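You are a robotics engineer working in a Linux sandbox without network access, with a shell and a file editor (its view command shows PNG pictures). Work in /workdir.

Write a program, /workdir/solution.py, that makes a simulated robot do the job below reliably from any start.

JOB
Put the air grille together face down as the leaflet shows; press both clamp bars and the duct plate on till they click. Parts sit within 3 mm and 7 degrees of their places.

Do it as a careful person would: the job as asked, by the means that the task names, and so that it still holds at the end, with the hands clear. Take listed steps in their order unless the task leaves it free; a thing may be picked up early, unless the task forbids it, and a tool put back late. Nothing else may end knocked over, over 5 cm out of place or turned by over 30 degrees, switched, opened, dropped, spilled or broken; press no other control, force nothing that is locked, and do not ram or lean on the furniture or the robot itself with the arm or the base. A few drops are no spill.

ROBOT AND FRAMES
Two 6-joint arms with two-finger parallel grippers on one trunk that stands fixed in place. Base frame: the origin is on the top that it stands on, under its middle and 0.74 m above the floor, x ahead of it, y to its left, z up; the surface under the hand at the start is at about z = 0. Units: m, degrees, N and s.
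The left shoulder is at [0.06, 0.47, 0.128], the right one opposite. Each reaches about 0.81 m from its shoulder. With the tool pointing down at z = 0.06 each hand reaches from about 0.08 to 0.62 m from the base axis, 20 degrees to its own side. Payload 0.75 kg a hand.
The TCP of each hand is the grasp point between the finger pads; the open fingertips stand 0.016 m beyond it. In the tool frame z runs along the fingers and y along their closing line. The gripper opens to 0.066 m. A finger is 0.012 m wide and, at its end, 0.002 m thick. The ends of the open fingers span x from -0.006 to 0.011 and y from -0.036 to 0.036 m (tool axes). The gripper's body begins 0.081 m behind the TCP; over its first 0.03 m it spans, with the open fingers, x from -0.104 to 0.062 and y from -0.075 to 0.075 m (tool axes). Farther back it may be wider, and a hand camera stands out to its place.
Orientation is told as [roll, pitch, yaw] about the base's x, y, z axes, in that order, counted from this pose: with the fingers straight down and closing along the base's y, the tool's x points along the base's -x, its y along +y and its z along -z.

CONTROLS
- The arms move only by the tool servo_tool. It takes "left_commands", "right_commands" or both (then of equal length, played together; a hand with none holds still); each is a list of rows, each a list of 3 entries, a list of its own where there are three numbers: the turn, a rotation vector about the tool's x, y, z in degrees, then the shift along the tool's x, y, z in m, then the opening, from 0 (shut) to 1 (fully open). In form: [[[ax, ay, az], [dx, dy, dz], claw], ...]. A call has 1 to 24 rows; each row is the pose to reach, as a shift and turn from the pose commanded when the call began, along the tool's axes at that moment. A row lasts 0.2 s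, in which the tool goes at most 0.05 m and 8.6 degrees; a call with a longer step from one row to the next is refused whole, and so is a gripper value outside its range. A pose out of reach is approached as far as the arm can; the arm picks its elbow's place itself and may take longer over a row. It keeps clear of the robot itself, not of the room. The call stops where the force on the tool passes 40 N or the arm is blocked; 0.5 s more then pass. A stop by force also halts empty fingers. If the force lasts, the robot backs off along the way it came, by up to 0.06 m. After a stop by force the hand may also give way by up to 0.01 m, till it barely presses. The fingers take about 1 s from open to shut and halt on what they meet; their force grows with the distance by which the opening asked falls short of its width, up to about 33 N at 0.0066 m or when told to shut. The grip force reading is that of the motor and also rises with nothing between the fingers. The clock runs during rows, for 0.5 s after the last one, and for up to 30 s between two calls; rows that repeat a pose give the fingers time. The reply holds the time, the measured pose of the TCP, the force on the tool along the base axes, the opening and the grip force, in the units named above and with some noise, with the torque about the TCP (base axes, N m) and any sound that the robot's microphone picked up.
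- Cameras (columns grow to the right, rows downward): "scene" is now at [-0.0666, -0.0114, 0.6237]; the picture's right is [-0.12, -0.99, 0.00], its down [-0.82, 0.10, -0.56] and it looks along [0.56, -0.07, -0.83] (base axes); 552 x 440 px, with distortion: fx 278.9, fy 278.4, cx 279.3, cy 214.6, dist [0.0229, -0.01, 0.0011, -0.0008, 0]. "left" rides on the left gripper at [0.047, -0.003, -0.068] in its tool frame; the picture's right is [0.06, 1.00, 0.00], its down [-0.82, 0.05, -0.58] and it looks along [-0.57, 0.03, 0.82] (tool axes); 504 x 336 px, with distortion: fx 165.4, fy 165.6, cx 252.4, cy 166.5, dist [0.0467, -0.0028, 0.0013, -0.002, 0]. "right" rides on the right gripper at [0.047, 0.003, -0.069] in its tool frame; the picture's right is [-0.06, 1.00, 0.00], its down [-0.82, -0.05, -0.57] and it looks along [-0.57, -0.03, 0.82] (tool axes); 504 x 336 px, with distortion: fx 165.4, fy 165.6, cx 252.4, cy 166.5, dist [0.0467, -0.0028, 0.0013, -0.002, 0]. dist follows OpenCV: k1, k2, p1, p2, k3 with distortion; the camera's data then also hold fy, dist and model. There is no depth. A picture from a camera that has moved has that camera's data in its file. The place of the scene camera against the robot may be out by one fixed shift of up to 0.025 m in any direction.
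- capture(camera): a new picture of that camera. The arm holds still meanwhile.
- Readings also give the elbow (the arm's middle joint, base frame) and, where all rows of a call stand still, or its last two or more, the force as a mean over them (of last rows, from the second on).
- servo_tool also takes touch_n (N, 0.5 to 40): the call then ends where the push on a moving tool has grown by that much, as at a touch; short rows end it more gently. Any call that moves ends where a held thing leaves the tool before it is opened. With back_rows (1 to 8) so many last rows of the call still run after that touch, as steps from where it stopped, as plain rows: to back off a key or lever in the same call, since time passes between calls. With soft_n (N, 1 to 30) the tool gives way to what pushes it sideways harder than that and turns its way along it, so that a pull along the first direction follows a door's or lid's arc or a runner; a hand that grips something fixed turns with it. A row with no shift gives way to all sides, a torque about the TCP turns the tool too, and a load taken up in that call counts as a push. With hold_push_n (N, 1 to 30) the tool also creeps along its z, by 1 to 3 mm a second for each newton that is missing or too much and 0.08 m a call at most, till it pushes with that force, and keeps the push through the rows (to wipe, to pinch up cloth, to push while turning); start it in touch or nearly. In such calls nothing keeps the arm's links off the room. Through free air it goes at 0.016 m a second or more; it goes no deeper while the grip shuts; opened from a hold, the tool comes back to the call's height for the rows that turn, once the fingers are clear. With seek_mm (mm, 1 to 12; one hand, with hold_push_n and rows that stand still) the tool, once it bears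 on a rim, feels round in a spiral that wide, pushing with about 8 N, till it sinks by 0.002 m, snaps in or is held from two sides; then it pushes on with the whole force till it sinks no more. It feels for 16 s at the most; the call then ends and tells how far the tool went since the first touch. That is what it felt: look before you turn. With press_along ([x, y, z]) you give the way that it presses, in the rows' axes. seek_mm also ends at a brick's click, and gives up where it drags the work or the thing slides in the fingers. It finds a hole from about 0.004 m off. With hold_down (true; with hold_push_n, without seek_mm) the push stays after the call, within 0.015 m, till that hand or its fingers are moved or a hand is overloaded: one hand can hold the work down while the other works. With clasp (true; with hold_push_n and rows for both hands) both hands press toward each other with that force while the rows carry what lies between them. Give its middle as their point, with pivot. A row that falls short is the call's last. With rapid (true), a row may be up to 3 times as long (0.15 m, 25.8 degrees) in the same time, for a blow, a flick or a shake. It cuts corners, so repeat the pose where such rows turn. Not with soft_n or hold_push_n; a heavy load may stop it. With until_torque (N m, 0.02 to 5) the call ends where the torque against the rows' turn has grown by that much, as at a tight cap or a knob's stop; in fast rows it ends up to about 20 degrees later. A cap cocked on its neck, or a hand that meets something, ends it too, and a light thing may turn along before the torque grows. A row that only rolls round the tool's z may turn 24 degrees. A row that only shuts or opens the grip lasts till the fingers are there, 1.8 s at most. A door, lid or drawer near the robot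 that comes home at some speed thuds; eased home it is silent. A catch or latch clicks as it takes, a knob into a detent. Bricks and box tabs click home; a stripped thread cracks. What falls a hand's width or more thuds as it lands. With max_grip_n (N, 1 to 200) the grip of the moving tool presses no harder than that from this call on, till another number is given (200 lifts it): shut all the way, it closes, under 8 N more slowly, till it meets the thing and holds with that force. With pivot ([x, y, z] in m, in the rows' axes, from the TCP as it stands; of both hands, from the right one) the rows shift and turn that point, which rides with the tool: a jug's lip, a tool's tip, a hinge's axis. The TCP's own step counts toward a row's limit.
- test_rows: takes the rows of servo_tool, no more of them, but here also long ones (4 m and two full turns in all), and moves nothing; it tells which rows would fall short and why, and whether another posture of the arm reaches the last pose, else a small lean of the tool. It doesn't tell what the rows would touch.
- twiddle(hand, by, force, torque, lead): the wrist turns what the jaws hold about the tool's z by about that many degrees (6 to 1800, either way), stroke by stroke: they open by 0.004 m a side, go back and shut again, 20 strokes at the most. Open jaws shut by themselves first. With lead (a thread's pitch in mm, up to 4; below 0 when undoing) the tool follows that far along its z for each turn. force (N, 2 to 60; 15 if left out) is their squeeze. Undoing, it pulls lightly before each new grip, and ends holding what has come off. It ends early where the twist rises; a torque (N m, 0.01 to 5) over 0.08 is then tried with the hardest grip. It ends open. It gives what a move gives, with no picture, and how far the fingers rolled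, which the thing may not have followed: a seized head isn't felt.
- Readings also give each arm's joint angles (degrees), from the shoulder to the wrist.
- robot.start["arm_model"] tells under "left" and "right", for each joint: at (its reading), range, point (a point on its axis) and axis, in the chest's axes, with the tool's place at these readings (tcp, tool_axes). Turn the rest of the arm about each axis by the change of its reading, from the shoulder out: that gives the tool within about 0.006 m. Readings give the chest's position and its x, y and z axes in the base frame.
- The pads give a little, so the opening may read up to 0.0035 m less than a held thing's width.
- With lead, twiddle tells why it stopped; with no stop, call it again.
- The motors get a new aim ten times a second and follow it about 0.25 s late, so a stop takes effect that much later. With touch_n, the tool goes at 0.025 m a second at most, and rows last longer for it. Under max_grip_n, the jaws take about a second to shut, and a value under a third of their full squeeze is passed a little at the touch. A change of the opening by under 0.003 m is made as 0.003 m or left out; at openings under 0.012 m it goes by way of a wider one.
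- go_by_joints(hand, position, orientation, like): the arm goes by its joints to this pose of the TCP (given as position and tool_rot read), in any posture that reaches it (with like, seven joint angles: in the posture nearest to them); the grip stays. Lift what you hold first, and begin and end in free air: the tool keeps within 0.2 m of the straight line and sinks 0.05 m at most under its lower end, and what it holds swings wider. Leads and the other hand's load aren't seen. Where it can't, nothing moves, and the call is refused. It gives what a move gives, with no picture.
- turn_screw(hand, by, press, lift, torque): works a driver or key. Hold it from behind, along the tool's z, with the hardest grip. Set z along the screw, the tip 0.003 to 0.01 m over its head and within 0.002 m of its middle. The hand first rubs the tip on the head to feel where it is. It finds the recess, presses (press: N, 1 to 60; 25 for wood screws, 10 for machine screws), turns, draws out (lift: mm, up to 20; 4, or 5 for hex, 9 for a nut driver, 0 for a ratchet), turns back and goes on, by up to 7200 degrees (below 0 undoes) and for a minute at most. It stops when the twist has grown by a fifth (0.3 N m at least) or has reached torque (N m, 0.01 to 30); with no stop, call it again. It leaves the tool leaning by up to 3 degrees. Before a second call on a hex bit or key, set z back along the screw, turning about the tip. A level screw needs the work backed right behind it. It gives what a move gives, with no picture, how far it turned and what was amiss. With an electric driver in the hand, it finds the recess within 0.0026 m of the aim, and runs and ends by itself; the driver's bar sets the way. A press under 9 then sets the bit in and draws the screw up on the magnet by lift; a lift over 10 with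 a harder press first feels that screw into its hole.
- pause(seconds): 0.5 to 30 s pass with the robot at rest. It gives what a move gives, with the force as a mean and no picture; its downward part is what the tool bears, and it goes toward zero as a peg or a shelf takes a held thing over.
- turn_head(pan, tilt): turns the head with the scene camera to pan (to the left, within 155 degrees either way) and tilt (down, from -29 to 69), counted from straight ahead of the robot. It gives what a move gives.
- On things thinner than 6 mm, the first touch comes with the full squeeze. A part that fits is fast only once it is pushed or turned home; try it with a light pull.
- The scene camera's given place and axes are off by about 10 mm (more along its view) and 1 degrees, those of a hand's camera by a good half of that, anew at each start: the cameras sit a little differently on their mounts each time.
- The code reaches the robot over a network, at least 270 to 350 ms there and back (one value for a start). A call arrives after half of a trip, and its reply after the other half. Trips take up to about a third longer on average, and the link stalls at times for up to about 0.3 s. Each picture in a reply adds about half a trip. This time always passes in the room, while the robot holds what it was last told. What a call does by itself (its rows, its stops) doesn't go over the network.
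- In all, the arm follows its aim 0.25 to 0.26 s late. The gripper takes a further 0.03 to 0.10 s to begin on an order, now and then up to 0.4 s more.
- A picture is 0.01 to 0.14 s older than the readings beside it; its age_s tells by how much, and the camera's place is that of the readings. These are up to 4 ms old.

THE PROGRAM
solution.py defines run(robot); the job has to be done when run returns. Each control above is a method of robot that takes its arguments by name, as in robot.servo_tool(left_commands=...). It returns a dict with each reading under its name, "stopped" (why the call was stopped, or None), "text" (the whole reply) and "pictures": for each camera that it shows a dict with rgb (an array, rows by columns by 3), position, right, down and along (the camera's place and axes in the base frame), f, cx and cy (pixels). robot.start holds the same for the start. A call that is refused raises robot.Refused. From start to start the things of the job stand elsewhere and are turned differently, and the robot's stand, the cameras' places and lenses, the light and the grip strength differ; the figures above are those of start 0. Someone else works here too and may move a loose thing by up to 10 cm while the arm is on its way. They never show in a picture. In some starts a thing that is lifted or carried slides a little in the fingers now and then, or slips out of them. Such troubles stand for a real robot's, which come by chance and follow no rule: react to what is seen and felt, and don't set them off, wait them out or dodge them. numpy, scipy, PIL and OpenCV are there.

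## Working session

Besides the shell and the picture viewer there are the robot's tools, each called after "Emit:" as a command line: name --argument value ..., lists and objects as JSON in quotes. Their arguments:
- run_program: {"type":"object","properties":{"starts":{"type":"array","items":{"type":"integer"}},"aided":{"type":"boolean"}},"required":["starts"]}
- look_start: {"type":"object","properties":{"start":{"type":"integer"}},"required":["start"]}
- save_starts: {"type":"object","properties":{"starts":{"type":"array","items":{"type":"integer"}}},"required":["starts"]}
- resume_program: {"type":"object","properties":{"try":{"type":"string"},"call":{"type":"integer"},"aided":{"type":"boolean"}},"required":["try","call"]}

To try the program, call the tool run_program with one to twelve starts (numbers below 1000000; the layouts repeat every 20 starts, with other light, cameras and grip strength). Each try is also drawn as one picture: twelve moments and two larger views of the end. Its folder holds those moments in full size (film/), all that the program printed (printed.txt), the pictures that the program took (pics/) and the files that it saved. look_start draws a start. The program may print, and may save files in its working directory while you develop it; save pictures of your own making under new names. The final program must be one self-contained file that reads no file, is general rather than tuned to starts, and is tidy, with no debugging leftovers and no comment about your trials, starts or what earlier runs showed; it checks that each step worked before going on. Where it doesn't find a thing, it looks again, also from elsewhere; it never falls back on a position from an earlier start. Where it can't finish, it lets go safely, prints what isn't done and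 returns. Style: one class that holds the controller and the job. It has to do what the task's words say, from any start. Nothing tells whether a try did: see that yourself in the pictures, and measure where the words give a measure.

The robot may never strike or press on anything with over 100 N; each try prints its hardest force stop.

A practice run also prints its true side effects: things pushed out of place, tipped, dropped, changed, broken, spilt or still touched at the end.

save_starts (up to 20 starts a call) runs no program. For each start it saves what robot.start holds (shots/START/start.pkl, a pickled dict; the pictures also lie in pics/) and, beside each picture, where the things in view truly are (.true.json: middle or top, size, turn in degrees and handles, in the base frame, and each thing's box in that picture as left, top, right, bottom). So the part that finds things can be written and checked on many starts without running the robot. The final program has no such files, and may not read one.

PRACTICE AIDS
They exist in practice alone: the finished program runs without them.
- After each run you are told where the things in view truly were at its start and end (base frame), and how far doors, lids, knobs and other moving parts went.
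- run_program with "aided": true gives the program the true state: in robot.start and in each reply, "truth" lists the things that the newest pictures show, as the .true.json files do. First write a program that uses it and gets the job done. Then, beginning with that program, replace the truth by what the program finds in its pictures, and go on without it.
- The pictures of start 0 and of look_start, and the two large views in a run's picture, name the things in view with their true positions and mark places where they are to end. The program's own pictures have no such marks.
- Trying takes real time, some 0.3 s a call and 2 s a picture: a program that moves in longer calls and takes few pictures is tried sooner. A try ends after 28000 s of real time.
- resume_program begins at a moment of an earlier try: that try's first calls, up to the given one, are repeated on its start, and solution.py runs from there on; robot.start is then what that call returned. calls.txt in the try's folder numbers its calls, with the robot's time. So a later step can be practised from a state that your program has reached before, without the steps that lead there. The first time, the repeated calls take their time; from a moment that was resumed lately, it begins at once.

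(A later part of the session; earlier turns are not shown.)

```bash
cd /workdir; cat src/a_geom.py src/b_shape.py src/c_parts.py
```

```text
"""Puts the air grille together: slats, clamp bars, filter cassette, duct plate, draught shutter.

Every part is a small solid model whose edges are fitted to the camera pictures. A part in the
hand is steered into place by measuring it and its seat in one and the same picture.
Lengths are in millimetres and angles in degrees, except in the calls to the robot.
"""
import re
from functools import partial
from itertools import product
from types import SimpleNamespace as Record

import cv2
import numpy as np
from numpy.linalg import inv, norm
from scipy.optimize import least_squares
from scipy.spatial import ConvexHull
from scipy.spatial.transform import Rotation


# ---------------------------------------------------------------- poses (4 x 4 matrices)

def pose(position=(0, 0, 0), turn=(0, 0, 0)):
    """A pose from a position and a rotation vector."""
    T = np.eye(4)
    T[:3, :3] = cv2.Rodrigues(np.radians(np.array(turn, float)))[0]
    T[:3, 3] = position
    return T


def flat(x=0, y=0, z=0, yaw=0):
    return pose((x, y, z), (0, 0, yaw))


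def unpose(T):
    """Position and rotation vector as six numbers."""
    return np.r_[T[:3, 3], Rotation.from_matrix(T[:3, :3]).as_rotvec(degrees=True)]


def apply(T, points):
    return np.asarray(points, float) @ T[:3, :3].T + T[:3, 3]


def yaw_of(T):
    return np.degrees(np.arctan2(T[1, 0], T[0, 0]))


def tilt_of(T):
    return np.degrees(np.arccos(np.clip(T[2, 2], -1, 1)))


def wrap(angle, period=360):
    return (angle + period / 2) % period - period / 2


def level(T, z=None):
    """The same pose without its tilt."""
    return flat(T[0, 3], T[1, 3], T[2, 3] if z is None else z, yaw_of(T))

# ---------------------------------------------------------------- solid models

PAINT = dict(table=(170, 150, 125), board=(185, 145, 95), white=(220, 212, 198), black=(55, 53, 50),
             orange=(200, 100, 62), teal=(72, 125, 115), mesh=(68, 65, 61), steel=(150, 150, 150),
             flap=(90, 90, 90), shadow=(60, 58, 55))


def box(paint, xs, ys, zs):
    return [(np.array([(x, y, z) for x in xs for y in ys for z in zs], float), paint)]


def prism(paint, section, axis, ends):
    return [(np.array([np.insert(p, axis, e) for p in np.array(section, float) for e in ends]), paint)]


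def disc(paint, radius, zs, sides=24):
    angles = np.arange(sides) * 2 * np.pi / sides
    return prism(paint, radius * np.c_[np.cos(angles), np.sin(angles)], 2, zs)


def ring(paint, radii, zs, sides=24):
    angles = np.array([0, 0, 1, 1]) * 2 * np.pi / sides
    section = np.tile(radii, 2)[:, None] * np.c_[np.cos(angles), np.sin(angles)]
    return around(prism(paint, section, 2, zs), sides)


def moved(solids, T):
    return [(apply(T, corners), paint) for corners, paint in solids]


def around(solids, copies):
    return [s for k in range(copies) for s in moved(solids, flat(yaw=360 * k / copies))]


def model(solids, spacing=2.5):
    """Convex solids as face planes for ray casting, with points spread along their edges."""
    faces, points, spans = [], [], []
    for corners, _ in solids:
        planes = ConvexHull(corners).equations
        planes = planes[np.unique(planes.round(5) + 0.0, axis=0, return_index=True)[1]]
        faces.append(planes)
        on = (abs(corners @ planes[:, :3].T + planes[:, 3]) < 1e-4).astype(int)
        for i, j in np.argwhere(np.triu(on @ on.T == 2, 1)):
            count = max(1, int(norm(corners[j] - corners[i]) / spacing))
            span = (corners[j] - corners[i]) / count
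            points += [corners[i] + (k + 0.5) * span for k in range(count)]
            spans += [span] * count
    # The few edges across a long thin part are all that tells where it ends, so they count for more.
    spans = np.array(spans)
    lengthwise = abs(spans[:, 0]) > abs(spans[:, 1:]).max(1)
    crosswise = abs(spans[:, 1]) > abs(spans[:, ::2]).max(1)
    emphasis = np.where(crosswise, np.clip(lengthwise.sum() / max(3 * crosswise.sum(), 1), 1, 16), 1)
    most = max(map(len, faces))
    middles = np.array([corners.mean(0) for corners, _ in solids])
    return Record(solids=solids, planes=np.array([np.resize(f, (most, 4)) for f in faces]),
                  points=np.array(points), spans=spans, emphasis=emphasis, middles=middles,
                  radii=np.array([norm(c - m, axis=1).max() for (c, _), m in zip(solids, middles)]),
                  colours=np.array([PAINT[paint] for _, paint in solids], float))


def only(shape, keep):
    """The model with just some of its edge points."""
    return Record(**{**vars(shape), **{key: vars(shape)[key][keep] for key in ('points', 'spans', 'emphasis')}})


def buried(bodies, points):
    """How many of the points lie inside (model, pose) bodies."""
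    return sum((np.einsum('ijk,lk->lij', shape.planes, np.c_[points, np.ones(len(points))] @ inv(T).T) < 0)
               .all(2).any(1).sum() for shape, T in bodies)


def cast(bodies, eye, rays):
    """Depth, colour and normal where unit rays from the eye first meet (model, pose) bodies."""
    depth = np.full(len(rays), np.inf)
    colour, normal = np.zeros((2, len(rays), 3))
    for shape, T in bodies:
        origin, local = apply(inv(T), eye), rays @ T[:3, :3]
        towards = shape.middles - origin
        ray, solid = np.nonzero((towards ** 2).sum(1) - (local @ towards.T) ** 2 < shape.radii ** 2)
        planes = shape.planes[solid]
        slope = np.einsum('ijk,ik->ij', planes[..., :3], local[ray]) + 1e-12
        reach = -(shape.planes[..., :3] @ origin + shape.planes[..., 3])[solid] / slope
        entries = np.where(slope < 0, reach, -np.inf)
        entry = entries.max(1)
        hit = np.flatnonzero((entry > 0) & (entry < np.where(slope > 0, reach, np.inf).min(1))
                             & (entry < depth[ray]))
        hit = hit[np.argsort(-entry[hit])]
        depth[ray[hit]] = entry[hit]
        colour[ray[hit]] = shape.colours[solid[hit]]
        normal[ray[hit]] = planes[hit, entries[hit].argmax(1), :3] @ T[:3, :3].T
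    return depth, colour, normal


# ---------------------------------------------------------------- the parts (origin: middle of the underside)

def frame_solids():
    """The slots run along x; the combs and the seats of the clamp bars lie at x = -50 and 50."""
    wall = prism('white', [(80, 3), (84, 3), (84, 44), (81.1, 44), (80, 40)], 0, (-84, 84))
    solids = around(wall + box('white', (-105, 105), (80, 105), (0, 3)), 4)
    comb = box('black', (45, 55), (-80, 80), (3, 4))
    for y in range(-70, 71, 20):
        tooth = [(y + s * w, z) for s in (-1, 1) for w, z in ((7.85, 4), (7.85, 12), (5.85, 16))]
        comb += prism('black', tooth, 0, (45, 55))
    for ys in ((-80, -74), (74, 80)):
        comb += box('black', (43.35, 56.65), ys, (12, 24))
        for s in (-1, 1):
            post = [(50 + s * w, z) for w, z in ((6.65, 12), (10.35, 12), (10.35, 33.4), (8.85, 33.4), (6.65, 29.9))]
            comb += prism('black', post, 1, ys)
    return solids + around(comb, 2)


def cassette_solids():
    quarter = box('teal', (-79.2, 71.7), (71.7, 79.2), (0, 8.5)) + box('teal', (10, 71.7), (-2.9, 2.9), (1, 8.5))
    return around(quarter, 4) + disc('teal', 11, (1, 24)) + box('mesh', (-71.7, 71.7), (-71.7, 71.7), (1, 6))


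def plate_solids():
    return (box('steel', (-88.5, 88.5), (-88.5, 88.5), (0, 11)) + ring('steel', (37.6, 40), (11, 46))
            + ring('steel', (33.3, 37.6), (11, 23.5)))


def shutter_solids():
    """The tab runs along x."""
    return (ring('white', (31.5, 36), (0, 18)) + disc('flap', 31.5, (1, 7))
            + box('white', (-31.5, 31.5), (-2, 2), (2, 18)) + box('white', (-17.5, 17.5), (-2, 2), (18, 38)))


def finger_solids(opening, whole=False):
    """The fingertips in the tool frame or, if `whole`, all of the fingers that the camera sees."""
    tip = ((-2.2, 8.0), (0.3, 1.2), 16)
    pieces = [[tip, ((-10.7, 13.4), (2.4, 11.8), -10)]]
    if whole:
        pieces = [[tip, ((-20, 18), (3.5, 21), -36), ((-45, 18), (4, 26), -85)],
                  [((-20, 17), (4, 22), -33), ((-20, 21), (4, 34), -42), ((-20, 21), (4, 42), -85)]]
    return [(np.array([(x, side * (opening / 2 + y), z) for xs, ys, z in piece for x in xs for y in ys]), 'black')
            for piece in pieces for side in (-1, 1)]


def kind(name, solids, period, floor, **handling):
    """A sort of thing: it looks the same every `period` degrees and usually rests at height `floor`.

    The fingertips take it at `pinch`, from directions `every` so many degrees and with at least `lean`, open by
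    `wide` before and by `loose` after; they then read about `thick`. It enters its seat with its underside at
    height `mouth`. `cue` weighs red, green and blue so that it stands out from its surroundings.
    """
    shape = model(solids)
    size = np.ptp(shape.points, axis=0)
    return Record(identity=object(), name=name, shape=shape, period=period, floor=floor, top=size[2],
                  ground='board' if floor else 'table', radius=norm(shape.points[:, :2], axis=1).max(),
                  slim=size[0] > 5 * size[1], **{'every': 180, 'lean': 0, 'mouth': 44, **handling})


WHITENESS, PALENESS, REDNESS, GLOW = (0, 0, 1), (-1, 0, 1), (2.5, -2.5, 0), (2.5, -2, 0)
SLAT = kind('slat', box('white', (-79, 79), (-1.5, 1.5), (0, 20)), 180, 9,
            pinch=(-35, 0, 8), lean=10, wide=22, loose=9, thick=1.8, cue=WHITENESS)
FLAT_SLAT = kind('slat', box('white', (-79, 79), (-10, 10), (0, 2.5)), 180, 0,
                 pinch=(-35, 0, -3), wide=32, loose=30, thick=18.7, cue=WHITENESS)
BAR = kind('clamp bar', box('orange', (-79.5, 79.5), (-6, 6), (0, 10)), 180, 9,
           pinch=(-36, 0, 2), lean=10, wide=26, loose=20, thick=10.7, cue=GLOW)
SIDEWAYS_BAR = kind('clamp bar', box('orange', (-79.5, 79.5), (-5, 5), (0, 12)), 180, 9,
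                    pinch=(-36, 0, 2), lean=10, wide=26, loose=20, thick=8.7, cue=GLOW)
CASSETTE = kind('filter cassette', cassette_solids(), 90, 9, pinch=(0, 0, 11), every=15, wide=50, loose=36, thick=20.6)
PLATE = kind('duct plate', plate_solids(), 90, 9, pinch=(0, 38.8, 29), every=15, wide=26, loose=16, thick=2.2)
SHUTTER = kind('draught shutter', shutter_solids(), 180, 9, pinch=(0, 0, 23), wide=30, loose=16, thick=3.8, mouth=82)
FRAME = kind('frame', frame_solids(), 180, 0, pinch=(0, 82, 32), every=90, wide=24, loose=20, thick=3)
RACK = kind('row of slats', [s for k in range(-3, 4) for s in moved(SLAT.shape.solids, flat(0, 28 * k))], 180, 9)
# What a long part becomes by a quarter turn about its length.
SLAT.rolled, FLAT_SLAT.rolled, BAR.rolled, SIDEWAYS_BAR.rolled = FLAT_SLAT, SLAT, SIDEWAYS_BAR, BAR


def assembled(parts):
    """The frame with parts in it as one thing, without the edges that are lost in its shadows."""
    solids = list(FRAME.shape.solids)
    for part in parts:
        solids += moved(part.kind.shape.solids, part.seat)
        if part.kind is SLAT:
            solids += moved(box('shadow', (-81, 81), (-20, 20), (-4, -3.5)), part.seat)
        if part.kind is PLATE:
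            solids += moved(ring('shadow', (37.4, 37.6), (11, 45.8)) + disc('shadow', 37.5, (11, 23.6)), part.seat)
    shape = model(solids)
    shape.emphasis[:] = 1
    x, y, z = shape.points.T
    inside, radius = np.maximum(abs(x), abs(y)) < 82, np.hypot(x, y)
    shaded = inside & (z < 20) & (y < max([part.seat[1, 3] + 8 for part in parts if part.kind is SLAT], default=-99))
    shiny = (radius < 41) & (z > 46) & ((z < 81.9) | (radius > 37.7))
    return Record(**{**vars(FRAME), 'shape': only(shape, ~shaded & ~shiny & ((z > 0.6) | ~inside))})
```

```bash
cd /workdir; cat src/d_vision.py src/e_arm.py
```

```text
# ---------------------------------------------------------------- fitting models to pictures

CHANNELS = np.array([[0.3, 0.5, 0.2], [2.5, -2.5, 0], [0, 2.5, -2.5]])    # light, red-green, green-blue


def distort(view, points):
    """Pixels of points given in the camera's frame."""
    x, y = np.moveaxis(points[..., :2] / np.maximum(points[..., 2:], 1), -1, 0)
    k1, k2, p1, p2 = view.dist[:4]
    r = np.minimum(x * x + y * y, 6)
    gain = 1 + k1 * r + k2 * r * r
    return np.stack([x * gain + 2 * p1 * x * y + p2 * (r + 2 * x * x),
                     y * gain + 2 * p2 * x * y + p1 * (r + 2 * y * y)], -1) * view.focal + view.centre


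def project(view, points):
    return distort(view, apply(inv(view.camera), points))


def rays_of(view, pixels):
    rays = np.c_[(pixels - view.centre) / view.focal, np.ones(len(pixels))]
    for _ in range(8):
        rays[:, :2] += 0.8 * (pixels - distort(view, 10 * rays)) / view.focal
    return rays @ view.camera[:3, :3].T / norm(rays, axis=1, keepdims=True)


def make_view(picture):
    """A picture with its lens and, as `camera`, its pose as the robot reports it."""
    camera = np.eye(4)
    axes = np.transpose([picture['right'], picture['down'], picture['along']])
    camera[:3, :3] = Rotation.from_matrix(axes).as_matrix()
    camera[:3, 3] = 1000 * np.array(picture['position'])
    rgb = cv2.GaussianBlur(np.asarray(picture['rgb'], np.float32), (0, 0), 0.6)
    return Record(rgb=rgb, camera=camera, dist=picture['dist'], size=np.array(rgb.shape[1::-1]),
                  focal=np.array([picture['f'], picture['fy']]), centre=np.array([picture['cx'], picture['cy']]),
                  hidden=np.zeros(rgb.shape[:2], bool), explained=np.zeros((8, *rgb.shape[:2]), bool),
                  fingers=[], maps={})


def features(rgb):
    """Brightness and two colour differences, in a form that does not change with the exposure."""
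    return np.log(rgb + 20) @ CHANNELS.T.astype(np.float32)


def bearing(vectors):
    """Directions in the picture, in sixteenths of a turn."""
    return np.arctan2(vectors[:, 1], vectors[:, 0]) * 8 / np.pi


def outline(view, shape, T, others=(), ground='table', clip=True):
    """The edges of a model at pose T that should show, and the step across each."""
    eye, points = view.camera[:3, 3], apply(T, shape.points)
    pixels = project(view, points)
    seen = (points - eye) @ view.camera[:3, 2] > 10
    if clip:
        seen &= ((pixels > 3) & (pixels < view.size - 4)).all(1)
        seen[seen] = ~view.hidden[tuple(pixels[seen].round().astype(int).T[::-1])] | (shape.emphasis[seen] > 1)
    index = np.flatnonzero(seen)
    bodies = [(shape, T), *others, *(view.fingers if clip else ())]
    distance = norm(points[index] - eye, axis=1)
    free = cast(bodies, eye, (points[index] - eye) / distance[:, None])[0] > distance - 0.3
    index, distance = index[free], distance[free]
    along = project(view, apply(T, shape.points[index] + shape.spans[index] / 10)) - pixels[index]
    length = norm(along, axis=1) + 1e-9
    across = along[:, ::-1] * (-1, 1) / length[:, None]
    step, bend, joined, facing = 0, 0, True, 0
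    for side in (-1, 1):
        rays = rays_of(view, pixels[index] + 0.6 * side * across)
        depth, colour, normal = cast(bodies, eye, rays)
        shade = 0.55 + 0.45 * np.maximum(normal @ T[:3, 2], 0) ** 2
        step = step + side * features(np.where(np.isinf(depth)[:, None], PAINT[ground], colour * shade[:, None]))
        near = abs(depth - distance) < 0.025 * distance
        joined = joined & near
        facing = facing + side * ((depth < 1.2 * distance) * (1 + normal @ T[:3, 2]) + near)
        bend = bend + side * np.array([rays * np.minimum(depth, 1e4)[:, None], normal])
    # Inside corners and the line where a part stands lie in shadow: little brightness step shows there.
    shaded = joined & ((bend[0] * bend[1]).sum(1) < 0) | (shape.points[index, 2] < 0.1)
    step[shaded, 0] -= np.clip(step[shaded, 0], -0.55, 0.55)
    # The outline of an orange or teal part is told by its colour alone.
    coloured = abs(step[:, 1]) > 0.8
    step[coloured, 0] = 0
    contrast = norm(step, axis=1)
    keep = contrast > 0.25
    weight = np.minimum(10 * length, 4) * np.minimum(contrast, 0.7) * np.where(shaded, 0.4, 1)
    return Record(view=view, points=shape.points[index[keep]], pixels=pixels[index[keep]],
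                  across=across[keep], step=step[keep] / contrast[keep, None], weight=weight[keep],
                  outward=-np.sign(facing[keep]), emphasis=(weight * shape.emphasis[index])[keep],
                  faint=np.where(coloured, 0.1, 0.05)[keep, None])


def explain(view, bodies):
    """Marks the edges of things that are known, by direction, so that they are not taken for another thing's."""
    marks = np.zeros(view.explained.shape, np.uint8)
    for shape, T in bodies:
        edges = outline(view, shape, T, bodies)
        u, v = edges.pixels.round().astype(int).T
        for rounded in (np.floor, np.ceil):
            marks[rounded(bearing(edges.across)).astype(int) % 8, v, u] = 1
    view.explained = np.array([cv2.dilate(mark, np.ones((5, 5), np.uint8)) for mark in marks]) > 0
    view.maps.clear()


def crossings(edges, reach):
    """Offsets and strengths of the picture's steps of the expected kind across each edge point."""
    offsets = np.arange(-reach - 1.5, reach + 1.6, 0.5)
    grid = edges.pixels[:, None] + offsets[:, None] * edges.across[:, None]
    along = edges.across[:, None, ::-1] * (-1, 1)
    rgb = sum(cv2.remap(edges.view.rgb, (grid + k * along).astype(np.float32), None, cv2.INTER_CUBIC,
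                        borderMode=cv2.BORDER_REPLICATE) for k in (-1, 0, 1)) / 3 + 20
    rgb = np.maximum(rgb, 10)
    light = rgb @ CHANNELS[0]
    profile = (rgb / light[..., None]) @ CHANNELS.T
    profile[..., 0] = light / light.mean(1, keepdims=True)
    change = profile[:, 2:] - profile[:, :-2]
    slope = np.einsum('ijk,ik->ij', change, edges.step)
    before, here, after = slope[:, :-2], slope[:, 1:-1], slope[:, 2:]
    u, v = np.moveaxis(np.clip(grid[:, 2:-2] + 0.5, 0, edges.view.size - 1).astype(int), -1, 0)
    explained = edges.view.explained[bearing(edges.across).round().astype(int)[:, None] % 8, v, u]
    peak = (here > before) & (here >= after) & (here > 0) & ~explained
    fine = 0.25 * (before - after) / np.minimum(before - 2 * here + after, -1e-9)
    return offsets[2:-2] + fine * peak, peak * here ** 2 / (here ** 2 + edges.faint ** 2)


def refine(views, shape, T, slack, others=(), ground='table', prior=None, reaches=(6, 3, 2)):
    """Fits a model's pose to one or more pictures.

    `slack` is how far it may be from `prior` along and about each of the model's own axes.
    Gives the pose and, as its score, the share of the expected edges that were found.
    """
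    prior, swell = T if prior is None else prior, 0
    # Glare and blur make a thin part look thicker by `swell` pixels, which must not pass for nearness.
    stiffness = np.diag(1 / np.square([*slack, 1 if shape.emphasis.max() > 1 else 0.01]))
    nudges = [pose(d[:3], d[3:]) for d in np.eye(6) * 0.01]
    for reach in reaches:
        outlines = [outline(view, shape, T, others, ground) for view in views]
        outlines = [edges for edges in outlines if len(edges.points) >= 8]
        if not outlines:
            return Record(pose=T, score=0.0)
        offsets, strength = map(np.concatenate, zip(*(crossings(edges, reach) for edges in outlines)))
        weight, emphasis, outward = map(np.concatenate, zip(*((e.weight, e.emphasis, e.outward) for e in outlines)))

        def shift(at):
            moves = [((project(e.view, apply(at, e.points)) - e.pixels) * e.across).sum(1) for e in outlines]
            return np.concatenate(moves) + swell * outward

        for blur in np.geomspace(reach / 2, max(reach / 6, 0.45), 6):
            now = shift(T)
            gaps = offsets - now[:, None]
            votes = strength * np.exp(-0.5 * (gaps / blur) ** 2)
            weights = emphasis / (votes.sum(1) + 0.15) / (8 * blur ** 2)
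            rates = np.transpose([(shift(T @ nudge) - now) / 0.01 for nudge in nudges] + [outward])
            certainty = rates.T @ (rates * (weights * votes.sum(1))[:, None]) + stiffness
            pull = rates.T @ (weights * (votes * gaps).sum(1)) - stiffness @ [*unpose(inv(prior) @ T), swell]
            change = np.linalg.solve(certainty, pull)
            T, swell = T @ pose(change[:3], change[3:6]), swell + change[6]
    found = (strength * np.exp(-0.5 * ((offsets - shift(T)[:, None]) / 0.7) ** 2)).max(1)
    return Record(pose=T, score=np.average(found, weights=emphasis) * min(weight.sum() / len(views) / 60, 1))


def step_maps(view, tolerance):
    """For each channel and 16 directions: how clear a rising step lies within `tolerance` pixels."""
    if tolerance not in view.maps:
        image = cv2.GaussianBlur(features(view.rgb), (0, 0), 0.6)
        dx, dy = (cv2.Sobel(image, cv2.CV_32F, *order, scale=1 / 8) for order in ((1, 0), (0, 1)))
        size = np.hypot(dx, dy)
        clear = size ** 2 / (size ** 2 + 0.05 ** 2) * ~view.hidden[..., None]
        kernel = cv2.getStructuringElement(cv2.MORPH_ELLIPSE, (2 * tolerance + 1,) * 2)
        maps = []
        for k, angle in enumerate(np.arange(16, dtype=np.float32) * np.float32(np.pi / 8)):
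            match = np.maximum((dx * np.cos(angle) + dy * np.sin(angle)) / (size + 1e-6), 0) ** 8
            match[view.explained[k % 8]] = 0
            maps.append(cv2.GaussianBlur(cv2.dilate(clear * match, kernel), (0, 0), 1))
        view.maps[tolerance] = np.array(maps)
    return view.maps[tolerance]


def sweep(views, shape, T, shifts, tolerance, others=(), ground='table'):
    """How well the model matches at pose T moved by each of the shifts."""
    outlines = [outline(view, shape, T, others, ground, clip=False) for view in views]
    hopeful = np.arange(len(shifts))
    for count in (40 // len(views), 160 // len(views)):
        matches, weight = 0, 0.2 * count * len(views)
        for edges in (edges for edges in outlines if len(edges.points) >= 8):
            view, total = edges.view, np.cumsum(edges.emphasis)
            pick = np.searchsorted(total, (np.arange(count) + 0.5) / count * total[-1])
            channel = abs(edges.step[pick]).argmax(1)
            direction = bearing(edges.across[pick] * np.sign(edges.step[pick, channel])[:, None]).round().astype(int)
            points = apply(inv(view.camera) @ T, edges.points[pick]) + (shifts[hopeful] @ view.camera[:3, :3])[:, None]
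            pixels = distort(view, points.astype(np.float32))
            inside = ((pixels > 0) & (pixels < view.size - 1)).all(2)
            u, v = np.moveaxis(np.clip(pixels + 0.5, 0, view.size - 1).astype(int), -1, 0)
            inside &= ~view.hidden[v, u]
            matches = matches + (step_maps(view, tolerance)[direction % 16, v, u, channel] * inside).sum(1)
            weight = weight + inside.sum(1)
        scores = np.zeros(len(shifts))
        scores[hopeful] = matches / weight
        hopeful = np.argsort(-scores)[:max(50, len(shifts) // 12)]
    return scores


def search(views, kind, around, reach, turn, slack, others=(), tries=2, heights=(0,), tilts=((0, 0),)):
    """Fits of a thing that lies within `reach` and `turn` of the pose `around`, best first.

    `others` are the bodies that may hide it; `heights` and `tilts` are further ways in which it may be off.
    """
    distance = np.mean([norm((around - view.camera)[:3, 3]) for view in views])
    tolerance = 2 if distance > 400 else 3
    step = tolerance * distance / views[0].focal[0]
    tiles = int(np.ceil(reach / (0.25 * distance)))
    grid = np.linspace(-1, 1, 2 * int(np.ceil(reach / tiles / step)) + 1) * reach / tiles
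    shifts = np.array(list(product(grid, grid, heights))) @ around[:3, :3].T
    middles = (2 * np.arange(tiles) + 1) * reach / tiles - reach
    turn = min(turn, kind.period / 2)
    yaws = np.linspace(-turn, turn, 1 + 2 * int(turn / min(np.degrees(2 * step / kind.radius), 15) + 0.7))
    candidates = []
    for x, y, yaw, tilt in product(middles, middles, yaws if len(yaws) > 1 else [0], tilts):
        T = around @ flat(x, y, 0, yaw) @ pose(turn=(*tilt, 0))
        scores = sweep(views, kind.shape, T, shifts, tolerance, others if reach < 100 else (), kind.ground)
        candidates += [(scores[i], pose(shifts[i]) @ T) for i in np.argsort(-scores)[:40]]
    starts = []
    for score, T in sorted(candidates, key=lambda c: -c[0]):
        if len(starts) < tries and score > 0.15 and all(gap(kind, T, S) > 4 * step for S in starts):
            starts.append(T)
    near = reach <= 15
    if near:
        starts += [around @ flat(x) for x in ((0, -5, 5) if kind.slim else (0,))]
    fits = [refine(views, kind.shape, T, slack, others, kind.ground, around if near else T, (2 * tolerance + 1, 4, 3, 2))
            for T in starts]
    distinct = []
    for fit in sorted(fits, key=lambda fit: 0.004 * near * gap(kind, fit.pose, around) - fit.score):
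        if kind.name == BAR.name and max(tints(views, kind, fit.pose, REDNESS)) < 0.42:
            continue
        if all(gap(kind, fit.pose, better.pose) > 8 for better in distinct):
            distinct.append(fit)
    return distinct


def gap(kind, A, B):
    """How far apart two poses of a thing lie on the table, at its rim."""
    return norm(A[:2, 3] - B[:2, 3]) + kind.radius * abs(np.radians(wrap(yaw_of(A) - yaw_of(B), kind.period))) / 2


def tints(views, kind, T, cue):
    """How much more of a colour the top of a long part has than most of the picture, wherever it shows."""
    found = []
    for view in views:
        pixels = project(view, apply(T, [(x, 0, kind.top) for x in range(-70, 71, 10)]))
        u, v = np.clip(pixels.round(), 0, view.size - 1).astype(int).T
        colour = np.where(view.hidden, np.nan, np.log(view.rgb + 20) @ np.float32(cue))
        if not view.hidden[v, u].all():
            found.append(np.nanmedian(colour[v, u]) - np.nanmedian(colour[::4, ::4]))
    return found or [0]


def follow_ends(view, kind, T, lengthwise):
    """Corrects the pose of a slat or bar in the fingers (its x pointing away) from where its ends show.

    Its far end tells best how it has turned about the pads, its near end how far it has slid `lengthwise`.
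    """
    cue = np.log(view.rgb + 20) @ np.float32(kind.cue)
    length, width, top = kind.shape.points.max(0)
    pads, pitches, shifts = pose(np.add(kind.pinch, (0, 0, 3))), np.arange(-24, 24.1, 0.25), np.arange(-6, 6.1, 0.25)
    poses = np.array([T @ pads @ pose(turn=(0, pitch, 0)) @ inv(pads) for pitch in pitches])
    poses = poses[:, None] @ [flat(shift) for shift in shifts]

    def across(x, z, *pixels):
        """The cue on the part and on both sides of it, some columns and rows from a place on it."""
        left, right = (project(view, (poses @ (x, y, z, 1))[..., :3]) + pixels for y in (width, -width))
        beside = (right - left) * (0.5 + 2 / norm(right - left, axis=2, keepdims=True))
        return np.array([cv2.remap(cue, np.float32((left + right) / 2 + side * beside), None, cv2.INTER_LINEAR,
                                   borderValue=np.nan) for side in (0, -1, 1)])

    def clear(cues, faint):
        """How clearly the first of the cues stands out from the others."""
        rise = np.nan_to_num(cues[0] - np.max(cues[1:], 0)).clip(0)
        return rise ** 2 / (rise ** 2 + faint ** 2) * (1 + 0.2 * np.minimum(rise, 0.5))

    far = np.max([clear([*across(length, top, aside, -1.5), across(length, top, aside, 1.5)[0]], 0.04)
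                  * np.mean([clear(across(length - back, top, aside, 0), 0.04) for back in (7, 16, 26, 40)], 0)
                  for aside in (-1.2, 0, 1.2)], 0)
    near = -(shifts / (5 if lengthwise else 2.5)) ** 2
    if apply(T, (-length, 0, 0))[2] > FRAME.top - 2:
        end = across(-length, 0, 0, 1.5)
        near = near + clear([end[0], end[1:].min(0), across(-length, 0, 0, -1.5)[0]], 0.07)
    if kind is SLAT and apply(T, (-length, 0, top))[2] > FRAME.top - 2:
        near = near + clear([across(-length, top, 0, rows)[0] for rows in (1.5, -1.5)], 0.07) / 2
    doubt = abs(pitches) / 120 + np.minimum(abs(pitches) / 12, 0.25)
    total = 2.5 * np.maximum(far - 0.6, 0) + near / 2 - doubt[:, None]
    pitch, shift = np.unravel_index(total.argmax(), total.shape)
    return poses[pitch, shift if lengthwise else len(shifts) // 2]


def find_mount(view, hand, opening):
    """Where the camera really sits on the hand, from the outline of the fingertips."""
    side, lift = SIDE[hand], flat(z=11)
    nominal = flat(47, -3 * side, -68.8) @ pose(turn=(-2 * side, -35, 0)) @ flat(yaw=90 - 3.43 * side)
    tips = model(moved(finger_solids(opening), lift), 1)
    tips = only(tips, tips.points[:, 2] > 1.1)
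    tips.emphasis[:] = 1
    T = view.camera @ inv(lift @ nominal)
    steps = np.arange(-21, 22, 1.5)
    shifts = np.array(list(product(steps, steps, steps[::2]))) @ view.camera[:3, :3].T
    T = pose(shifts[sweep([view], tips, T, shifts, 2).argmax()]) @ T
    fit = refine([view], tips, T, (9, 9, 9, 0.5, 0.5, 0.5), reaches=(8, 5, 3, 2))
    return inv(fit.pose @ lift) @ view.camera


def hide_fingers(view, tool, opening):
    """Marks the part of a hand camera's picture that its own fingers cover."""
    view.fingers = [(model(finger_solids(opening, whole=True), 99), tool)]
    u, v = np.meshgrid(np.arange(1.5, view.size[0], 4), np.arange(1.5, view.size[1], 4))
    depth = cast(view.fingers, view.camera[:3, 3], rays_of(view, np.c_[u.ravel(), v.ravel()]))[0].reshape(u.shape)
    covered = cv2.resize(np.isfinite(depth).astype(np.uint8), tuple(view.size), interpolation=cv2.INTER_NEAREST)
    view.hidden = cv2.dilate(covered, np.ones((7, 7), np.uint8)) > 0

# ---------------------------------------------------------------- the arms

SIDE = dict(left=1, right=-1)
DOWN = pose(turn=(0, 180, 0))
UPPER_ARM, FOREARM, HAND = np.array([60, 0, 300]), 300, 199.7
OPEN = 66.0
LONGEST = 590           # the greatest distance from shoulder to wrist that is used
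JOINT_RANGES = np.array([(-170, -100, 5, -170, -100, -168), (170, 68, 171, 170, 123, 168)])
HAND_BALLS = np.array([(-62, 0, -120), (10, -35, -120), (10, 35, -120), (45, 0, -95), (0, 0, -200), (0, 0, -45)])


def shoulder(hand):
    return np.array([60, 470 * SIDE[hand], 128])


def tool_pose(hand, joints):
    waist, lift, elbow, roll, wrist, spin = joints
    s = -SIDE[hand]
    return (flat(*shoulder(hand), s * waist) @ pose(turn=(0, lift, 0)) @ pose(UPPER_ARM, (0, elbow - 90, 0))
            @ pose((FOREARM, 0, 0), (s * roll, 0, 0)) @ pose(turn=(0, wrist, 0))
            @ pose((HAND, 0, 0), (s * spin, 0, 0)) @ pose(turn=(0, 90, 0)))


def stretch(hand, T):
    """Distance from the shoulder to the wrist with the tool at T."""
    return norm(T[:3, 3] - HAND * T[:3, 2] - shoulder(hand))


def joint_angles(hand, T):
    wrist = T[:3, 3] - HAND * T[:3, 2] - shoulder(hand)
    upper, kink = norm(UPPER_ARM), np.arctan2(UPPER_ARM[0], UPPER_ARM[2])
    bend = np.arccos(np.clip((wrist @ wrist - upper ** 2 - FOREARM ** 2) / (2 * upper * FOREARM), -1, 1))
    lift = (np.arctan2(norm(wrist[:2]), wrist[2]) - kink
            - np.arctan2(FOREARM * np.sin(bend), upper + FOREARM * np.cos(bend)))
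    waist, lift, elbow = np.degrees([np.arctan2(wrist[1], wrist[0]), lift, bend + kink])
    rest = inv(flat(yaw=waist) @ pose(turn=(0, lift + elbow - 90, 0))) @ T @ pose(turn=(0, -90, 0))
    roll, pitch, spin = Rotation.from_matrix(rest[:3, :3]).as_euler('XYX', degrees=True)
    s = -SIDE[hand]
    return np.array([s * waist, lift, elbow, s * roll, pitch, s * spin])


def hand_at(position, yaw, lean=0):
    """The tool pointing down with its camera looking along `yaw`, its fingers leaning that way."""
    return flat(*position, yaw) @ pose(turn=(0, -lean, 0)) @ DOWN


def tips_at(position, yaw, lean=0):
    """As `hand_at`, with the position being that of the fingertips."""
    return hand_at(position, yaw, lean) @ pose((-3, 0, -16))


def raised(T, height):
    return pose((0, 0, height)) @ T


def withdrawn(T, distance):
    """The tool moved upwards within the plane of its fingers, clear of what is between them."""
    way = np.array([0, 0, 1]) - T[2, 1] * T[:3, 1]
    return pose(distance * way / norm(way)) @ T


def heading(hand, position):
    """The direction in which the arm points to reach a position."""
    x, y = position[:2] - shoulder(hand)[:2]
    return np.degrees(np.arctan2(y, x))


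def joint_play(hand, T):
    """How far each joint has to be aimed off against its sag, and how far its friction holds it back."""
    out = norm((T[:3, 3] - HAND * T[:3, 2] - shoulder(hand))[:2]) - 200
    return (np.array([0, -0.35 - 0.0026 * out, -0.55, 0, 0, 0]),
            np.array([0.27, 0.3 + 0.0015 * out, 0.5, 0.12, 0.17, 0.33]))


def between(A, B, share):
    step = unpose(inv(A) @ B) * share
    return A @ pose(step[:3], step[3:])


def joint_offsets(sightings):
    """The offsets of both arms' joint readings with which the things seen lie level and stay where they are."""
    def misfit(offsets):
        terms, earlier = [offsets / np.tile((1.7, 1, 1, 4, 4, 4), 2)], {}
        offsets = dict(zip(SIDE, offsets.reshape(2, 6)))
        for hand, thing, joints, in_tool in sightings:
            T = tool_pose(hand, joints + offsets[hand]) @ in_tool
            terms.append([(T[2, 3] - thing.kind.floor) / 1.5, *np.degrees(T[:2, 2]) / 0.35])
            before, seen_by = earlier.get(id(thing), (T, hand))
            step = unpose(inv(before) @ T)
            step[5] = wrap(step[5], thing.kind.period)
            terms.append(step[[0, 1, 5]] / ((1, 1, 0.4) if hand == seen_by else (3, 3, 2)))
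            earlier[id(thing)] = T, hand
        return np.concatenate(terms)

    rough = least_squares(misfit, np.zeros(12), loss='soft_l1').x
    return dict(zip(SIDE, least_squares(misfit, rough, loss='cauchy', f_scale=2).x.reshape(2, 6)))


def hand_points(opening):
    """Points on the fingers and under the camera and the rail, in the tool frame."""
    fingers = [(3 + x * (5 + 0.25 * up), side * (opening / 2 + out * (2 + 0.42 * up)), 16 - up)
               for x, side, out, up in product((-1, 1), (-1, 1), (0, 0.35, 0.7, 1), (6, 14, 24, 36))]
    return np.array(fingers + [(x, y, -62) for x, y in product((50, 65), (-20, 0, 20))])


def crowding(T, other=None):
    """How far a hand at T comes too near to the trunk, to what stands behind the work, or to another hand."""
    balls = apply(T, HAND_BALLS)
    trunk = 110 - norm(balls[:, :2], axis=1).min()
    ahead = (balls[:, 0] + 45 - 0.35 * balls[:, 2]).max() - max(T[0, 3], 440)
    beside = 0 if other is None else 115 - norm(balls[:, None] - apply(other, HAND_BALLS), axis=2).min()
    return max(trunk, 0) + max(beside, 0) + 0.3 * max(ahead, 0)


def within_reach(hand, T):
    """The pose, moved towards the shoulder or away from it as far as need be."""
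    outward = (T[:3, 3] - HAND * T[:3, 2] - shoulder(hand)) * (1, 1, 0)
    T = pose(outward * max(150 / norm(outward) - 1, 0)) @ T
    while stretch(hand, T) > LONGEST:
        T = pose(-2 * outward / norm(outward)) @ T
    return T


def rows_needed(A, B, pace):
    change = unpose(inv(A) @ B)
    return max(norm(change[:3]) / pace, norm(change[3:]) / 6, 1e-3)


def shares(A, B, pace):
    return np.linspace(0, 1, int(np.ceil(rows_needed(A, B, pace))) + 1)
```

```bash
cd /workdir; sed -n 1,400p src/f_job.py
```

```text
# ---------------------------------------------------------------- the job

STEPS = ([(SLAT, flat(0, y, 4)) for y in range(-60, 61, 20)] + [(BAR, flat(x, 0, 24, 90)) for x in (-50, 50)]
         + [(CASSETTE, flat(z=34)), (PLATE, flat(z=36)), (SHUTTER, flat(z=59.5))])
OTHER = dict(left='right', right='left')
PARKING = dict(left=hand_at((250, 400, 210), -20), right=hand_at((250, -400, 210), 20))
MEETING = (290, 0, 140)                 # where one hand passes a part to the other
BETWEEN_SLATS = (-10, 0, 3.5)           # where a bar is held for pressing, so that no fingertip bears on a slat
SEARCH_PLACES = [flat(x, y) for y in (120, -120, 300, -300) for x in (230, 420)]
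# Stands from which a hand looks at a place: back, aside and up from it, then its turn and lean.
ABOVE, CLOSE_ABOVE = (40, 0, 200, 0, 8), (40, 0, 150, 0, 8)
LEFT_AND_RIGHT = (40, 50, 190, -20, 8), (40, -50, 150, 20, 8)
ALL_ROUND = (70, 75, 130, -40, 12), (20, 0, 190, 0, 8), (70, -75, 130, 40, 12)
# How far off an expected pose may be, along and about the thing's own axes.
SLID, LEVEL, TILTED = (3, 3, 0.05, 0.03, 0.03, 2), (10, 10, 3, 0.3, 0.3, 5), (10, 10, 6, 8, 8, 5)
SPOTTED, ROUGH, FALLEN = (30, 30, 10, 2, 2, 10), (30, 30, 10, 5, 5, 10), (30, 30, 15, 20, 15, 10)


class Trouble(Exception):
    """A step did not work out."""


def expect(condition, trouble):
    if not condition:
        raise Trouble(trouble)


def new_thing(kind, T, strayed=False):
    """A thing at a pose; one that has `strayed` is only somewhere near it and may lie any way."""
    return Record(identity=object(), kind=kind, pose=T, strayed=strayed, tidy=not strayed)


def grips(kind):
    """The ways to hold a thing (tool in the thing's frame), each with its lean."""
    return [(lean, flat(yaw=yaw) @ tips_at(np.multiply(kind.pinch, (1, side, 1)), 0, lean)) for lean, yaw, side in
            product(range(kind.lean, 26, 5), range(0, 360, kind.every), (1, -1) if kind.pinch[1] else (1,))]


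def facing_away(part):
    """The turn that makes a held part's x point away from the hand's camera."""
    return flat(yaw=180 * (part.in_hand[0, 0] > 0))


def bodies(things, without=None):
    return [(thing.kind.shape, thing.pose) for thing in things if thing not in (None, without)]


def side_of(T):
    return 'left' if T[1, 3] > 0 else 'right'


class GrilleJob:
    """The controller of both arms and the steps of the assembly."""

    def __init__(self, robot):
        self.robot = robot
        self.arms = {hand: Record(offsets=np.zeros(6), opening=OPEN, held=None, aim=None) for hand in SIDE}
        self.frame = None
        self.scene_shift = np.zeros(3)
        self.sightings = []
        self.loose = []
        self.placed = None
        self.fitted = []
        self.clicked = False
        self.note(robot.start)
        for hand, arm in self.arms.items():
            arm.mount = find_mount(make_view(robot.start['pictures'][hand]), hand, arm.width)

    # ------------------------------------------------------------ moving

    def note(self, reply):
        self.reply = reply
        for sound in re.findall(r'snap|pop', reply['text'].partition('heard')[2]):
            self.clicked = sound == 'snap'
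        for hand, arm in self.arms.items():
            turn = Rotation.from_euler('xyz', reply[hand + '_tool_rot'], degrees=True).as_rotvec(degrees=True)
            arm.read = pose(1000 * np.array(reply[hand + '_position']), turn) @ DOWN
            arm.width = 1000 * reply[hand + '_grip_width']
            if arm.held:
                arm.held.pose = self.tool(hand) @ arm.held.in_hand

    def tool(self, hand):
        """Where the tool really is: the joint readings corrected by their learnt offsets."""
        arm = self.arms[hand]
        return tool_pose(hand, joint_angles(hand, arm.read) + arm.offsets)

    def joints_for(self, hand, T):
        return joint_angles(hand, T) - self.arms[hand].offsets

    def reachable(self, hand, T, spare=0):
        if stretch(hand, T) > 604 - spare:
            return False
        joints = self.joints_for(hand, T)
        return (stretch(hand, tool_pose(hand, joints)) < LONGEST - spare
                and (JOINT_RANGES[0] + 3 < joints).all() and (joints < JOINT_RANGES[1] - 3).all())

    def take_hold(self, hand):
        """Commands an arm in free air to stay where it is, which makes the commanded pose known."""
        arm = self.arms[hand]
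        arm.aim = tool_pose(hand, joint_angles(hand, arm.read) + joint_play(hand, arm.read)[0])
        turn = Rotation.from_matrix((arm.aim @ DOWN)[:3, :3]).as_euler('xyz', degrees=True)
        self.note(self.robot.go_by_joints(hand=hand, position=list(arm.aim[:3, 3] / 1000), orientation=list(turn)))

    def send(self, hand, aims, **options):
        """Plays commanded poses as rows."""
        arm = self.arms[hand]
        for first in range(0, len(aims), 24):
            batch = aims[first:first + 24]
            steps = [unpose(inv(arm.aim) @ aim) for aim in batch]
            rows = [[list(step[3:]), list(step[:3] / 1000), arm.opening / OPEN] for step in steps]
            self.note(self.robot.servo_tool(**{hand + '_commands': rows}, **options))
            arm.aim = batch[-1]
            expect(not self.reply['stopped'], self.reply['stopped'])
            expect('out of reach' not in self.reply['text'], f'the {hand} arm fell short')
            if arm.held:
                expect(arm.width > arm.held.kind.thick - 1.4, f'the {arm.held.kind.name} has slipped out')

    def follow(self, hand, path, settle=2):
        """Runs through joint positions, aiming past the sag and the friction of each joint."""
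        path, aims = np.clip(path, *JOINT_RANGES), []
        for before, joints in zip(path, path[1:]):
            sag, band = joint_play(hand, tool_pose(hand, joints))
            aims.append(tool_pose(hand, joints + sag + band * np.clip((joints - before) / 0.03, -1, 1)))
        self.send(hand, aims + aims[-1:] * settle + [tool_pose(hand, path[-1] + sag)])

    def line(self, hand, start, goal, pace):
        return [self.joints_for(hand, between(start, goal, share)) for share in shares(start, goal, pace)]

    def glide(self, hand, goal, pace=15):
        """Goes straight to a pose."""
        self.follow(hand, self.line(hand, self.tool(hand), goal, pace))

    def rise(self, hand, height):
        self.glide(hand, within_reach(hand, withdrawn(self.tool(hand), height)))

    def travel(self, hand, goal, height=120):
        """Goes up to a safe height, swings over by the joints and comes down on a pose."""
        start = self.tool(hand)
        up, over = (within_reach(hand, raised(T, max(0, height - T[2, 3]))) for T in (start, goal))
        swing = np.linspace(self.joints_for(hand, up), self.joints_for(hand, over), 9)
        poses = [tool_pose(hand, joints) for joints in swing]
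        count = np.ceil(8 * max(rows_needed(A, B, 35) for A, B in zip(poses, poses[1:]))) + 1
        self.follow(hand, self.line(hand, start, up, 25)[:-1] + list(np.linspace(swing[0], swing[-1], int(count)))
                    + self.line(hand, over, goal, 25)[1:])

    def steady(self, hand, goal, tolerance=0.7):
        """Goes to a nearby pose and aims anew until the readings agree with it."""
        upright = level(goal @ DOWN)
        for _ in range(5):
            miss = unpose(inv(upright) @ self.tool(hand) @ inv(goal) @ upright)
            if (abs(miss) < tolerance * np.array([1, 1, 2, 1, 1, 0.6])).all():
                break
            self.glide(hand, goal)

    def grip(self, hand, opening):
        arm = self.arms[hand]
        arm.opening = opening
        self.send(hand, [arm.aim] * 3)

    def press(self, hand):
        """Pushes straight down, harder and harder until a click is heard, and eases off again."""
        still, down = [self.arms[hand].aim] * 12, list(-self.tool(hand)[2, :3])
        for force in (10, 14, 18, 22, 26, 30, 30):
            if not self.clicked:
                self.send(hand, still, hold_push_n=force, press_along=down)
        self.send(hand, still, hold_push_n=2, press_along=down)

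    def lift_off(self, hand, height=45):
        """Rises from a press or a stop, after which the commanded pose is not known."""
        arm = self.arms[hand]
        goal = within_reach(hand, withdrawn(self.tool(hand), height))
        for _ in range(3):
            arm.aim = tool_pose(hand, joint_angles(hand, arm.read))
            if goal[2, 3] - self.tool(hand)[2, 3] > 15:
                self.glide(hand, goal)
        self.take_hold(hand)

    def park(self, hand):
        if norm(self.tool(hand)[:3, 3] - PARKING[hand][:3, 3]) > 30:
            self.travel(hand, PARKING[hand], 160)

    # ------------------------------------------------------------ seeing

    def look(self, camera):
        view = make_view(self.robot.capture(camera=camera)['pictures'][camera])
        if camera in SIDE:
            arm = self.arms[camera]
            view.camera = self.tool(camera) @ arm.mount
            hide_fingers(view, self.tool(camera), arm.width + (1 if arm.held else 0))
        else:
            view.camera[:3, 3] += self.scene_shift
        return view

    def overview(self):
        """A picture of the whole work place, with both arms out of the way."""
        for hand in SIDE:
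            self.park(hand)
        return self.look('scene')

    def hover(self, hand, T, stand):
        """Looks down on a place."""
        back, aside, height, turn, lean = stand
        yaw = heading(hand, T[:3, 3])
        position = apply(flat(*T[:2, 3], 0, yaw), (-back, aside, height))
        self.park(OTHER[hand])
        self.arms[hand].opening = OPEN
        self.travel(hand, within_reach(hand, hand_at(position, yaw + turn, lean)))
        return self.look(hand)

    def look_all_round(self, T):
        hand = self.free_hand(T)
        return [self.hover(hand, T, stand) for stand in ALL_ROUND]

    def watch(self, hand):
        self.arms[hand].opening = OPEN
        self.travel(hand, self.lookout(hand), 150)
        self.sight_frame(self.look(hand), 15, 4)

    def sight(self, views, thing, reach, turn, slack=LEVEL, least=0.5, heights=(0,)):
        """Finds a thing near where it was last seen and notes its pose; False if it is not there."""
        others = bodies([self.frame] + [arm.held for arm in self.arms.values()], without=thing)
        fits = search(views, thing.kind, thing.pose, reach, turn, slack, others, 2 if reach < 30 else 10, heights)
        for fit in fits:
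            if fit.score > least:
                thing.pose = fit.pose
                return True
        return False

    def sight_frame(self, view, reach=9, turn=2):
        self.frame.pose = level(self.frame.pose)
        expect(self.sight([view], self.frame, reach, turn, least=0.45), 'the frame is not where it was')

    def known(self):
        return [self.frame] + [part for part in self.loose if not part.strayed]

    def spot(self, view, kind):
        """Where things of a kind seem to lie in the scene camera's picture, the likeliest first."""
        fits = search([view], kind, flat(350, 0, kind.floor), 400, 180, SPOTTED, tries=12 if kind.slim else 6)
        fits = [fit for fit in fits if norm(fit.pose[:2, 3]) < 750]
        return [new_thing(kind, level(fit.pose, kind.floor)) for fit in fits if fit.score > 0.85 * fits[0].score]

    def calibrate(self, hand, thing):
        """Learns the offsets of the joint readings from looks at a thing that lies level; False if it is not seen."""
        for stand, reach in zip(LEFT_AND_RIGHT, (55, 35)):
            thing.pose = level(thing.pose, thing.kind.floor)
            if not self.sight([self.hover(hand, thing.pose, stand)], thing, reach, 9, ROUGH):
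                return False
            in_tool = inv(self.tool(hand)) @ thing.pose
            self.sightings.append((hand, thing, joint_angles(hand, self.arms[hand].read), in_tool))
            for side, offsets in joint_offsets(self.sightings).items():
                self.arms[side].offsets = offsets
            thing.pose = level(self.tool(hand) @ in_tool, thing.kind.floor)
        return True

    def calibrate_on(self, hand, kind, overview):
        """Finds a thing in an overview, or else in new ones with the head turned, and calibrates an arm on it."""
        pan, tilt = self.robot.start['head pan, tilt']
        for turn in (None, 12, -12, 0):
            if turn is not None:
                self.note(self.robot.turn_head(pan=pan + turn, tilt=tilt))
                overview = self.overview()
            for thing in self.spot(overview, kind)[:2]:
                thing.spotted = thing.pose
                if self.calibrate(hand, thing):
                    return thing

    def get_bearings(self):
        """Finds the frame and the parts, and learns the errors of both arms and of the scene camera."""
        overview = self.overview()
        self.frame = self.calibrate_on('right', FRAME, overview)
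        expect(self.frame, 'the frame is not to be found')
        shift = (self.frame.pose - self.frame.spotted)[:3, 3]
        self.scene_shift += shift
        overview.camera[:3, 3] += shift
        cassette = self.calibrate_on('right', CASSETTE, overview)
        if not self.calibrate('left', self.frame):
            self.frame = self.calibrate_on('left', FRAME, self.overview()) or self.frame
        rack = self.calibrate_on('left', RACK, overview)
        slats = [new_thing(SLAT, rack.pose @ flat(0, 28 * k)) for k in range(-3, 4) if rack]
        self.loose = sorted(slats, key=lambda slat: slat.pose[0, 3]) + [cassette] * bool(cassette)
        for kind, count in ((BAR, 2), (PLATE, 1), (SHUTTER, 1)):
            self.loose += self.spot(overview, kind)[:count]

    def find_frame(self):
        """Looks for the frame anew, in case it was moved."""
        hand = self.free_hand(self.frame.pose)
        self.frame.pose = level(self.frame.pose, 0)
        for stand in (ABOVE, *ALL_ROUND):
            if self.sight([self.hover(hand, self.frame.pose, stand)], self.frame, 120, 45):
                return self.park(hand)
        raise Trouble('the frame is lost')

    def hunt(self, part):
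        """Looks from three sides for a part that has strayed; False if it is not near."""
        around = level(part.pose, 0)
        views = self.look_all_round(around)
        self.sight(views, self.frame, 9, 2)
        for view in views:
            explain(view, bodies(self.known()))
        seated = [self.frame.pose @ other.seat for other in self.fitted if other.kind.name == part.kind.name]
        forms = (SLAT, FLAT_SLAT) if part.kind.name == SLAT.name else (BAR if part.kind.slim else part.kind,)
        tilts = [(0, 0), (0, -12), (0, 12)] + [(-12, 0), (12, 0)] * (not part.kind.slim)
        found = [(fit, kind) for kind in forms for fit in
                 search(views, kind, around, 120, 180, FALLEN, bodies([self.frame]), 8, (1, 10, 22, 34, 46), tilts)
                 if fit.score > (0.42 if kind.slim else 0.35)
                 and (kind.name != SLAT.name or np.median(tints(views, kind, fit.pose, PALENESS)) > 0.13)
                 and all(gap(kind, fit.pose, T) > 10 or fit.pose[2, 3] > T[2, 3] + 8 for T in seated)]
        if not found:
            return False
        fit, kind = max(found, key=lambda pair: pair[0].score)
        part.kind, part.pose, part.strayed, part.tidy = kind, fit.pose, False, False
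        return True

    def measure(self, hand, afresh=False):
        """How far the held part is from its seat. A part that hides the frame is watched by the other hand."""
        part = self.arms[hand].held
        if part.kind in (CASSETTE, PLATE):
            views = [self.look(OTHER[hand])]
            expect(self.sight(views, self.frame, 6, 2, SLID, 0.25), 'the frame is not where it was')
            expect(self.sight(views, part, 15, 6 if afresh else 2, (10, 10, 6, 3, 3, 5), least=0.45)
                   or self.sight(views, part, 25, 15, TILTED, 0.45, (0, -8)), f'the {part.kind.name} has slid')
        else:
            view = self.look(hand)
            self.sight_frame(view, 12 if afresh else 5)
            self.sight_held(view, part, afresh)
        part.in_hand = inv(self.tool(hand)) @ part.pose
        return self.off_seat(part)

    def sight_held(self, view, part, afresh):
        """Finds how a part really lies in the fingers of the hand that looks; `afresh` if it may have slid far."""
        if part.kind.slim:
            turn = facing_away(part)
            part.pose = follow_ends(view, part.kind, part.pose @ turn, afresh) @ turn
            return
        pads = pose(part.kind.pinch)
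        slides = [(0, 0, 0)] + afresh * list(product((0, -5, 5), (0, -5), (0, -10, 10)))
        fits = [refine([view], part.kind.shape, part.pose @ pads @ pose((x, 0, z), (0, pitch, 0)) @ inv(pads),
                       (3 if afresh else 1, 1, 2, 2, 3, 3), bodies([self.frame]),
                       reaches=(8, 5, 3, 2) if afresh else (4, 3, 2)) for x, z, pitch in slides]
        fit = max(fits, key=lambda fit: fit.score - norm(unpose(inv(part.pose) @ fit.pose)) / 200)
        expect(fit.score > 0.35, f'the {part.kind.name} has slid')
        part.pose = fit.pose

    def off_seat(self, part):
        return unpose(inv(self.frame.pose @ part.seat) @ part.pose)

    # ------------------------------------------------------------ planning

    def free_hand(self, T):
        """The empty hand that is nearer to a place."""
        hand = side_of(T)
        return OTHER[hand] if self.arms[hand].held else hand

    def strain(self, hand, T, other=None):
        """How awkward a pose is for an arm; infinite if it is out of reach."""
        if not self.reachable(hand, T):
            return np.inf
        return 0.4 * max(stretch(hand, T) - 560, 0) + 0.07 * abs(joint_angles(hand, T)[5]) + crowding(T, other)

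    def plan(self, hand, thing, goals, other=None):
        """The best grip on a thing (tool in its frame) for taking it to one of the goals; None if there is none."""
        obstacles = bodies([body for body in self.known() if norm((body.pose - thing.pose)[:3, 3]) < 250], thing)
        options = []
        for lean, grip in grips(thing.kind):
            cost = lean + self.strain(hand, raised(thing.pose @ grip, 25))
            if cost < np.inf:
                cost += min(self.strain(hand, goal @ grip, other) for goal in goals)
                cost += 10 * buried(obstacles, apply(thing.pose @ grip, hand_points(thing.kind.wide)))
                options.append((cost, grip))
        cost, grip = min(options, key=lambda option: option[0], default=(np.inf, None))
        return grip if cost < np.inf else None

    def mouths(self, frame, kind, seat):
        """The poses of a part just over its seat, each way round that it may lie there."""
        return [raised(frame @ seat, kind.mouth + 10 - seat[2, 3]) @ flat(yaw=yaw) for yaw in range(0, 360, kind.period)]

    def watcher(self, hand, kind):
        return self.lookout(OTHER[hand]) if kind in (CASSETTE, PLATE) else None

    def plan_pick(self, part, seat):
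        """The hand that is to take a part, and its grip; if need be, one that cannot reach the seat as yet."""
        near = side_of(part.pose)
        seats = self.mouths(self.frame.pose, part.kind, seat)
        choices = [(near, seats), (OTHER[near], seats), (near, [part.pose])]
        for hand, goals in [('right', [part.pose]), ('left', [part.pose])] if part.kind is FLAT_SLAT else choices:
            grip = self.plan(hand, part, goals, self.watcher(hand, part.kind))
            if grip is not None:
                return hand, grip
        return None, None

    def lookout(self, hand):
        """The pose from which a hand's camera sees the frame over a corner."""
        centre = self.frame.pose[:3, 3]
        yaw = heading(hand, centre)
        yaw += np.clip(wrap(yaw_of(self.frame.pose) + 45 - yaw, 90), -25, 25)
        return hand_at(apply(flat(*centre[:2], 0, yaw), (-165, 0, 175)), yaw, 40)

    def seats_in_reach(self, frame, spare):
```

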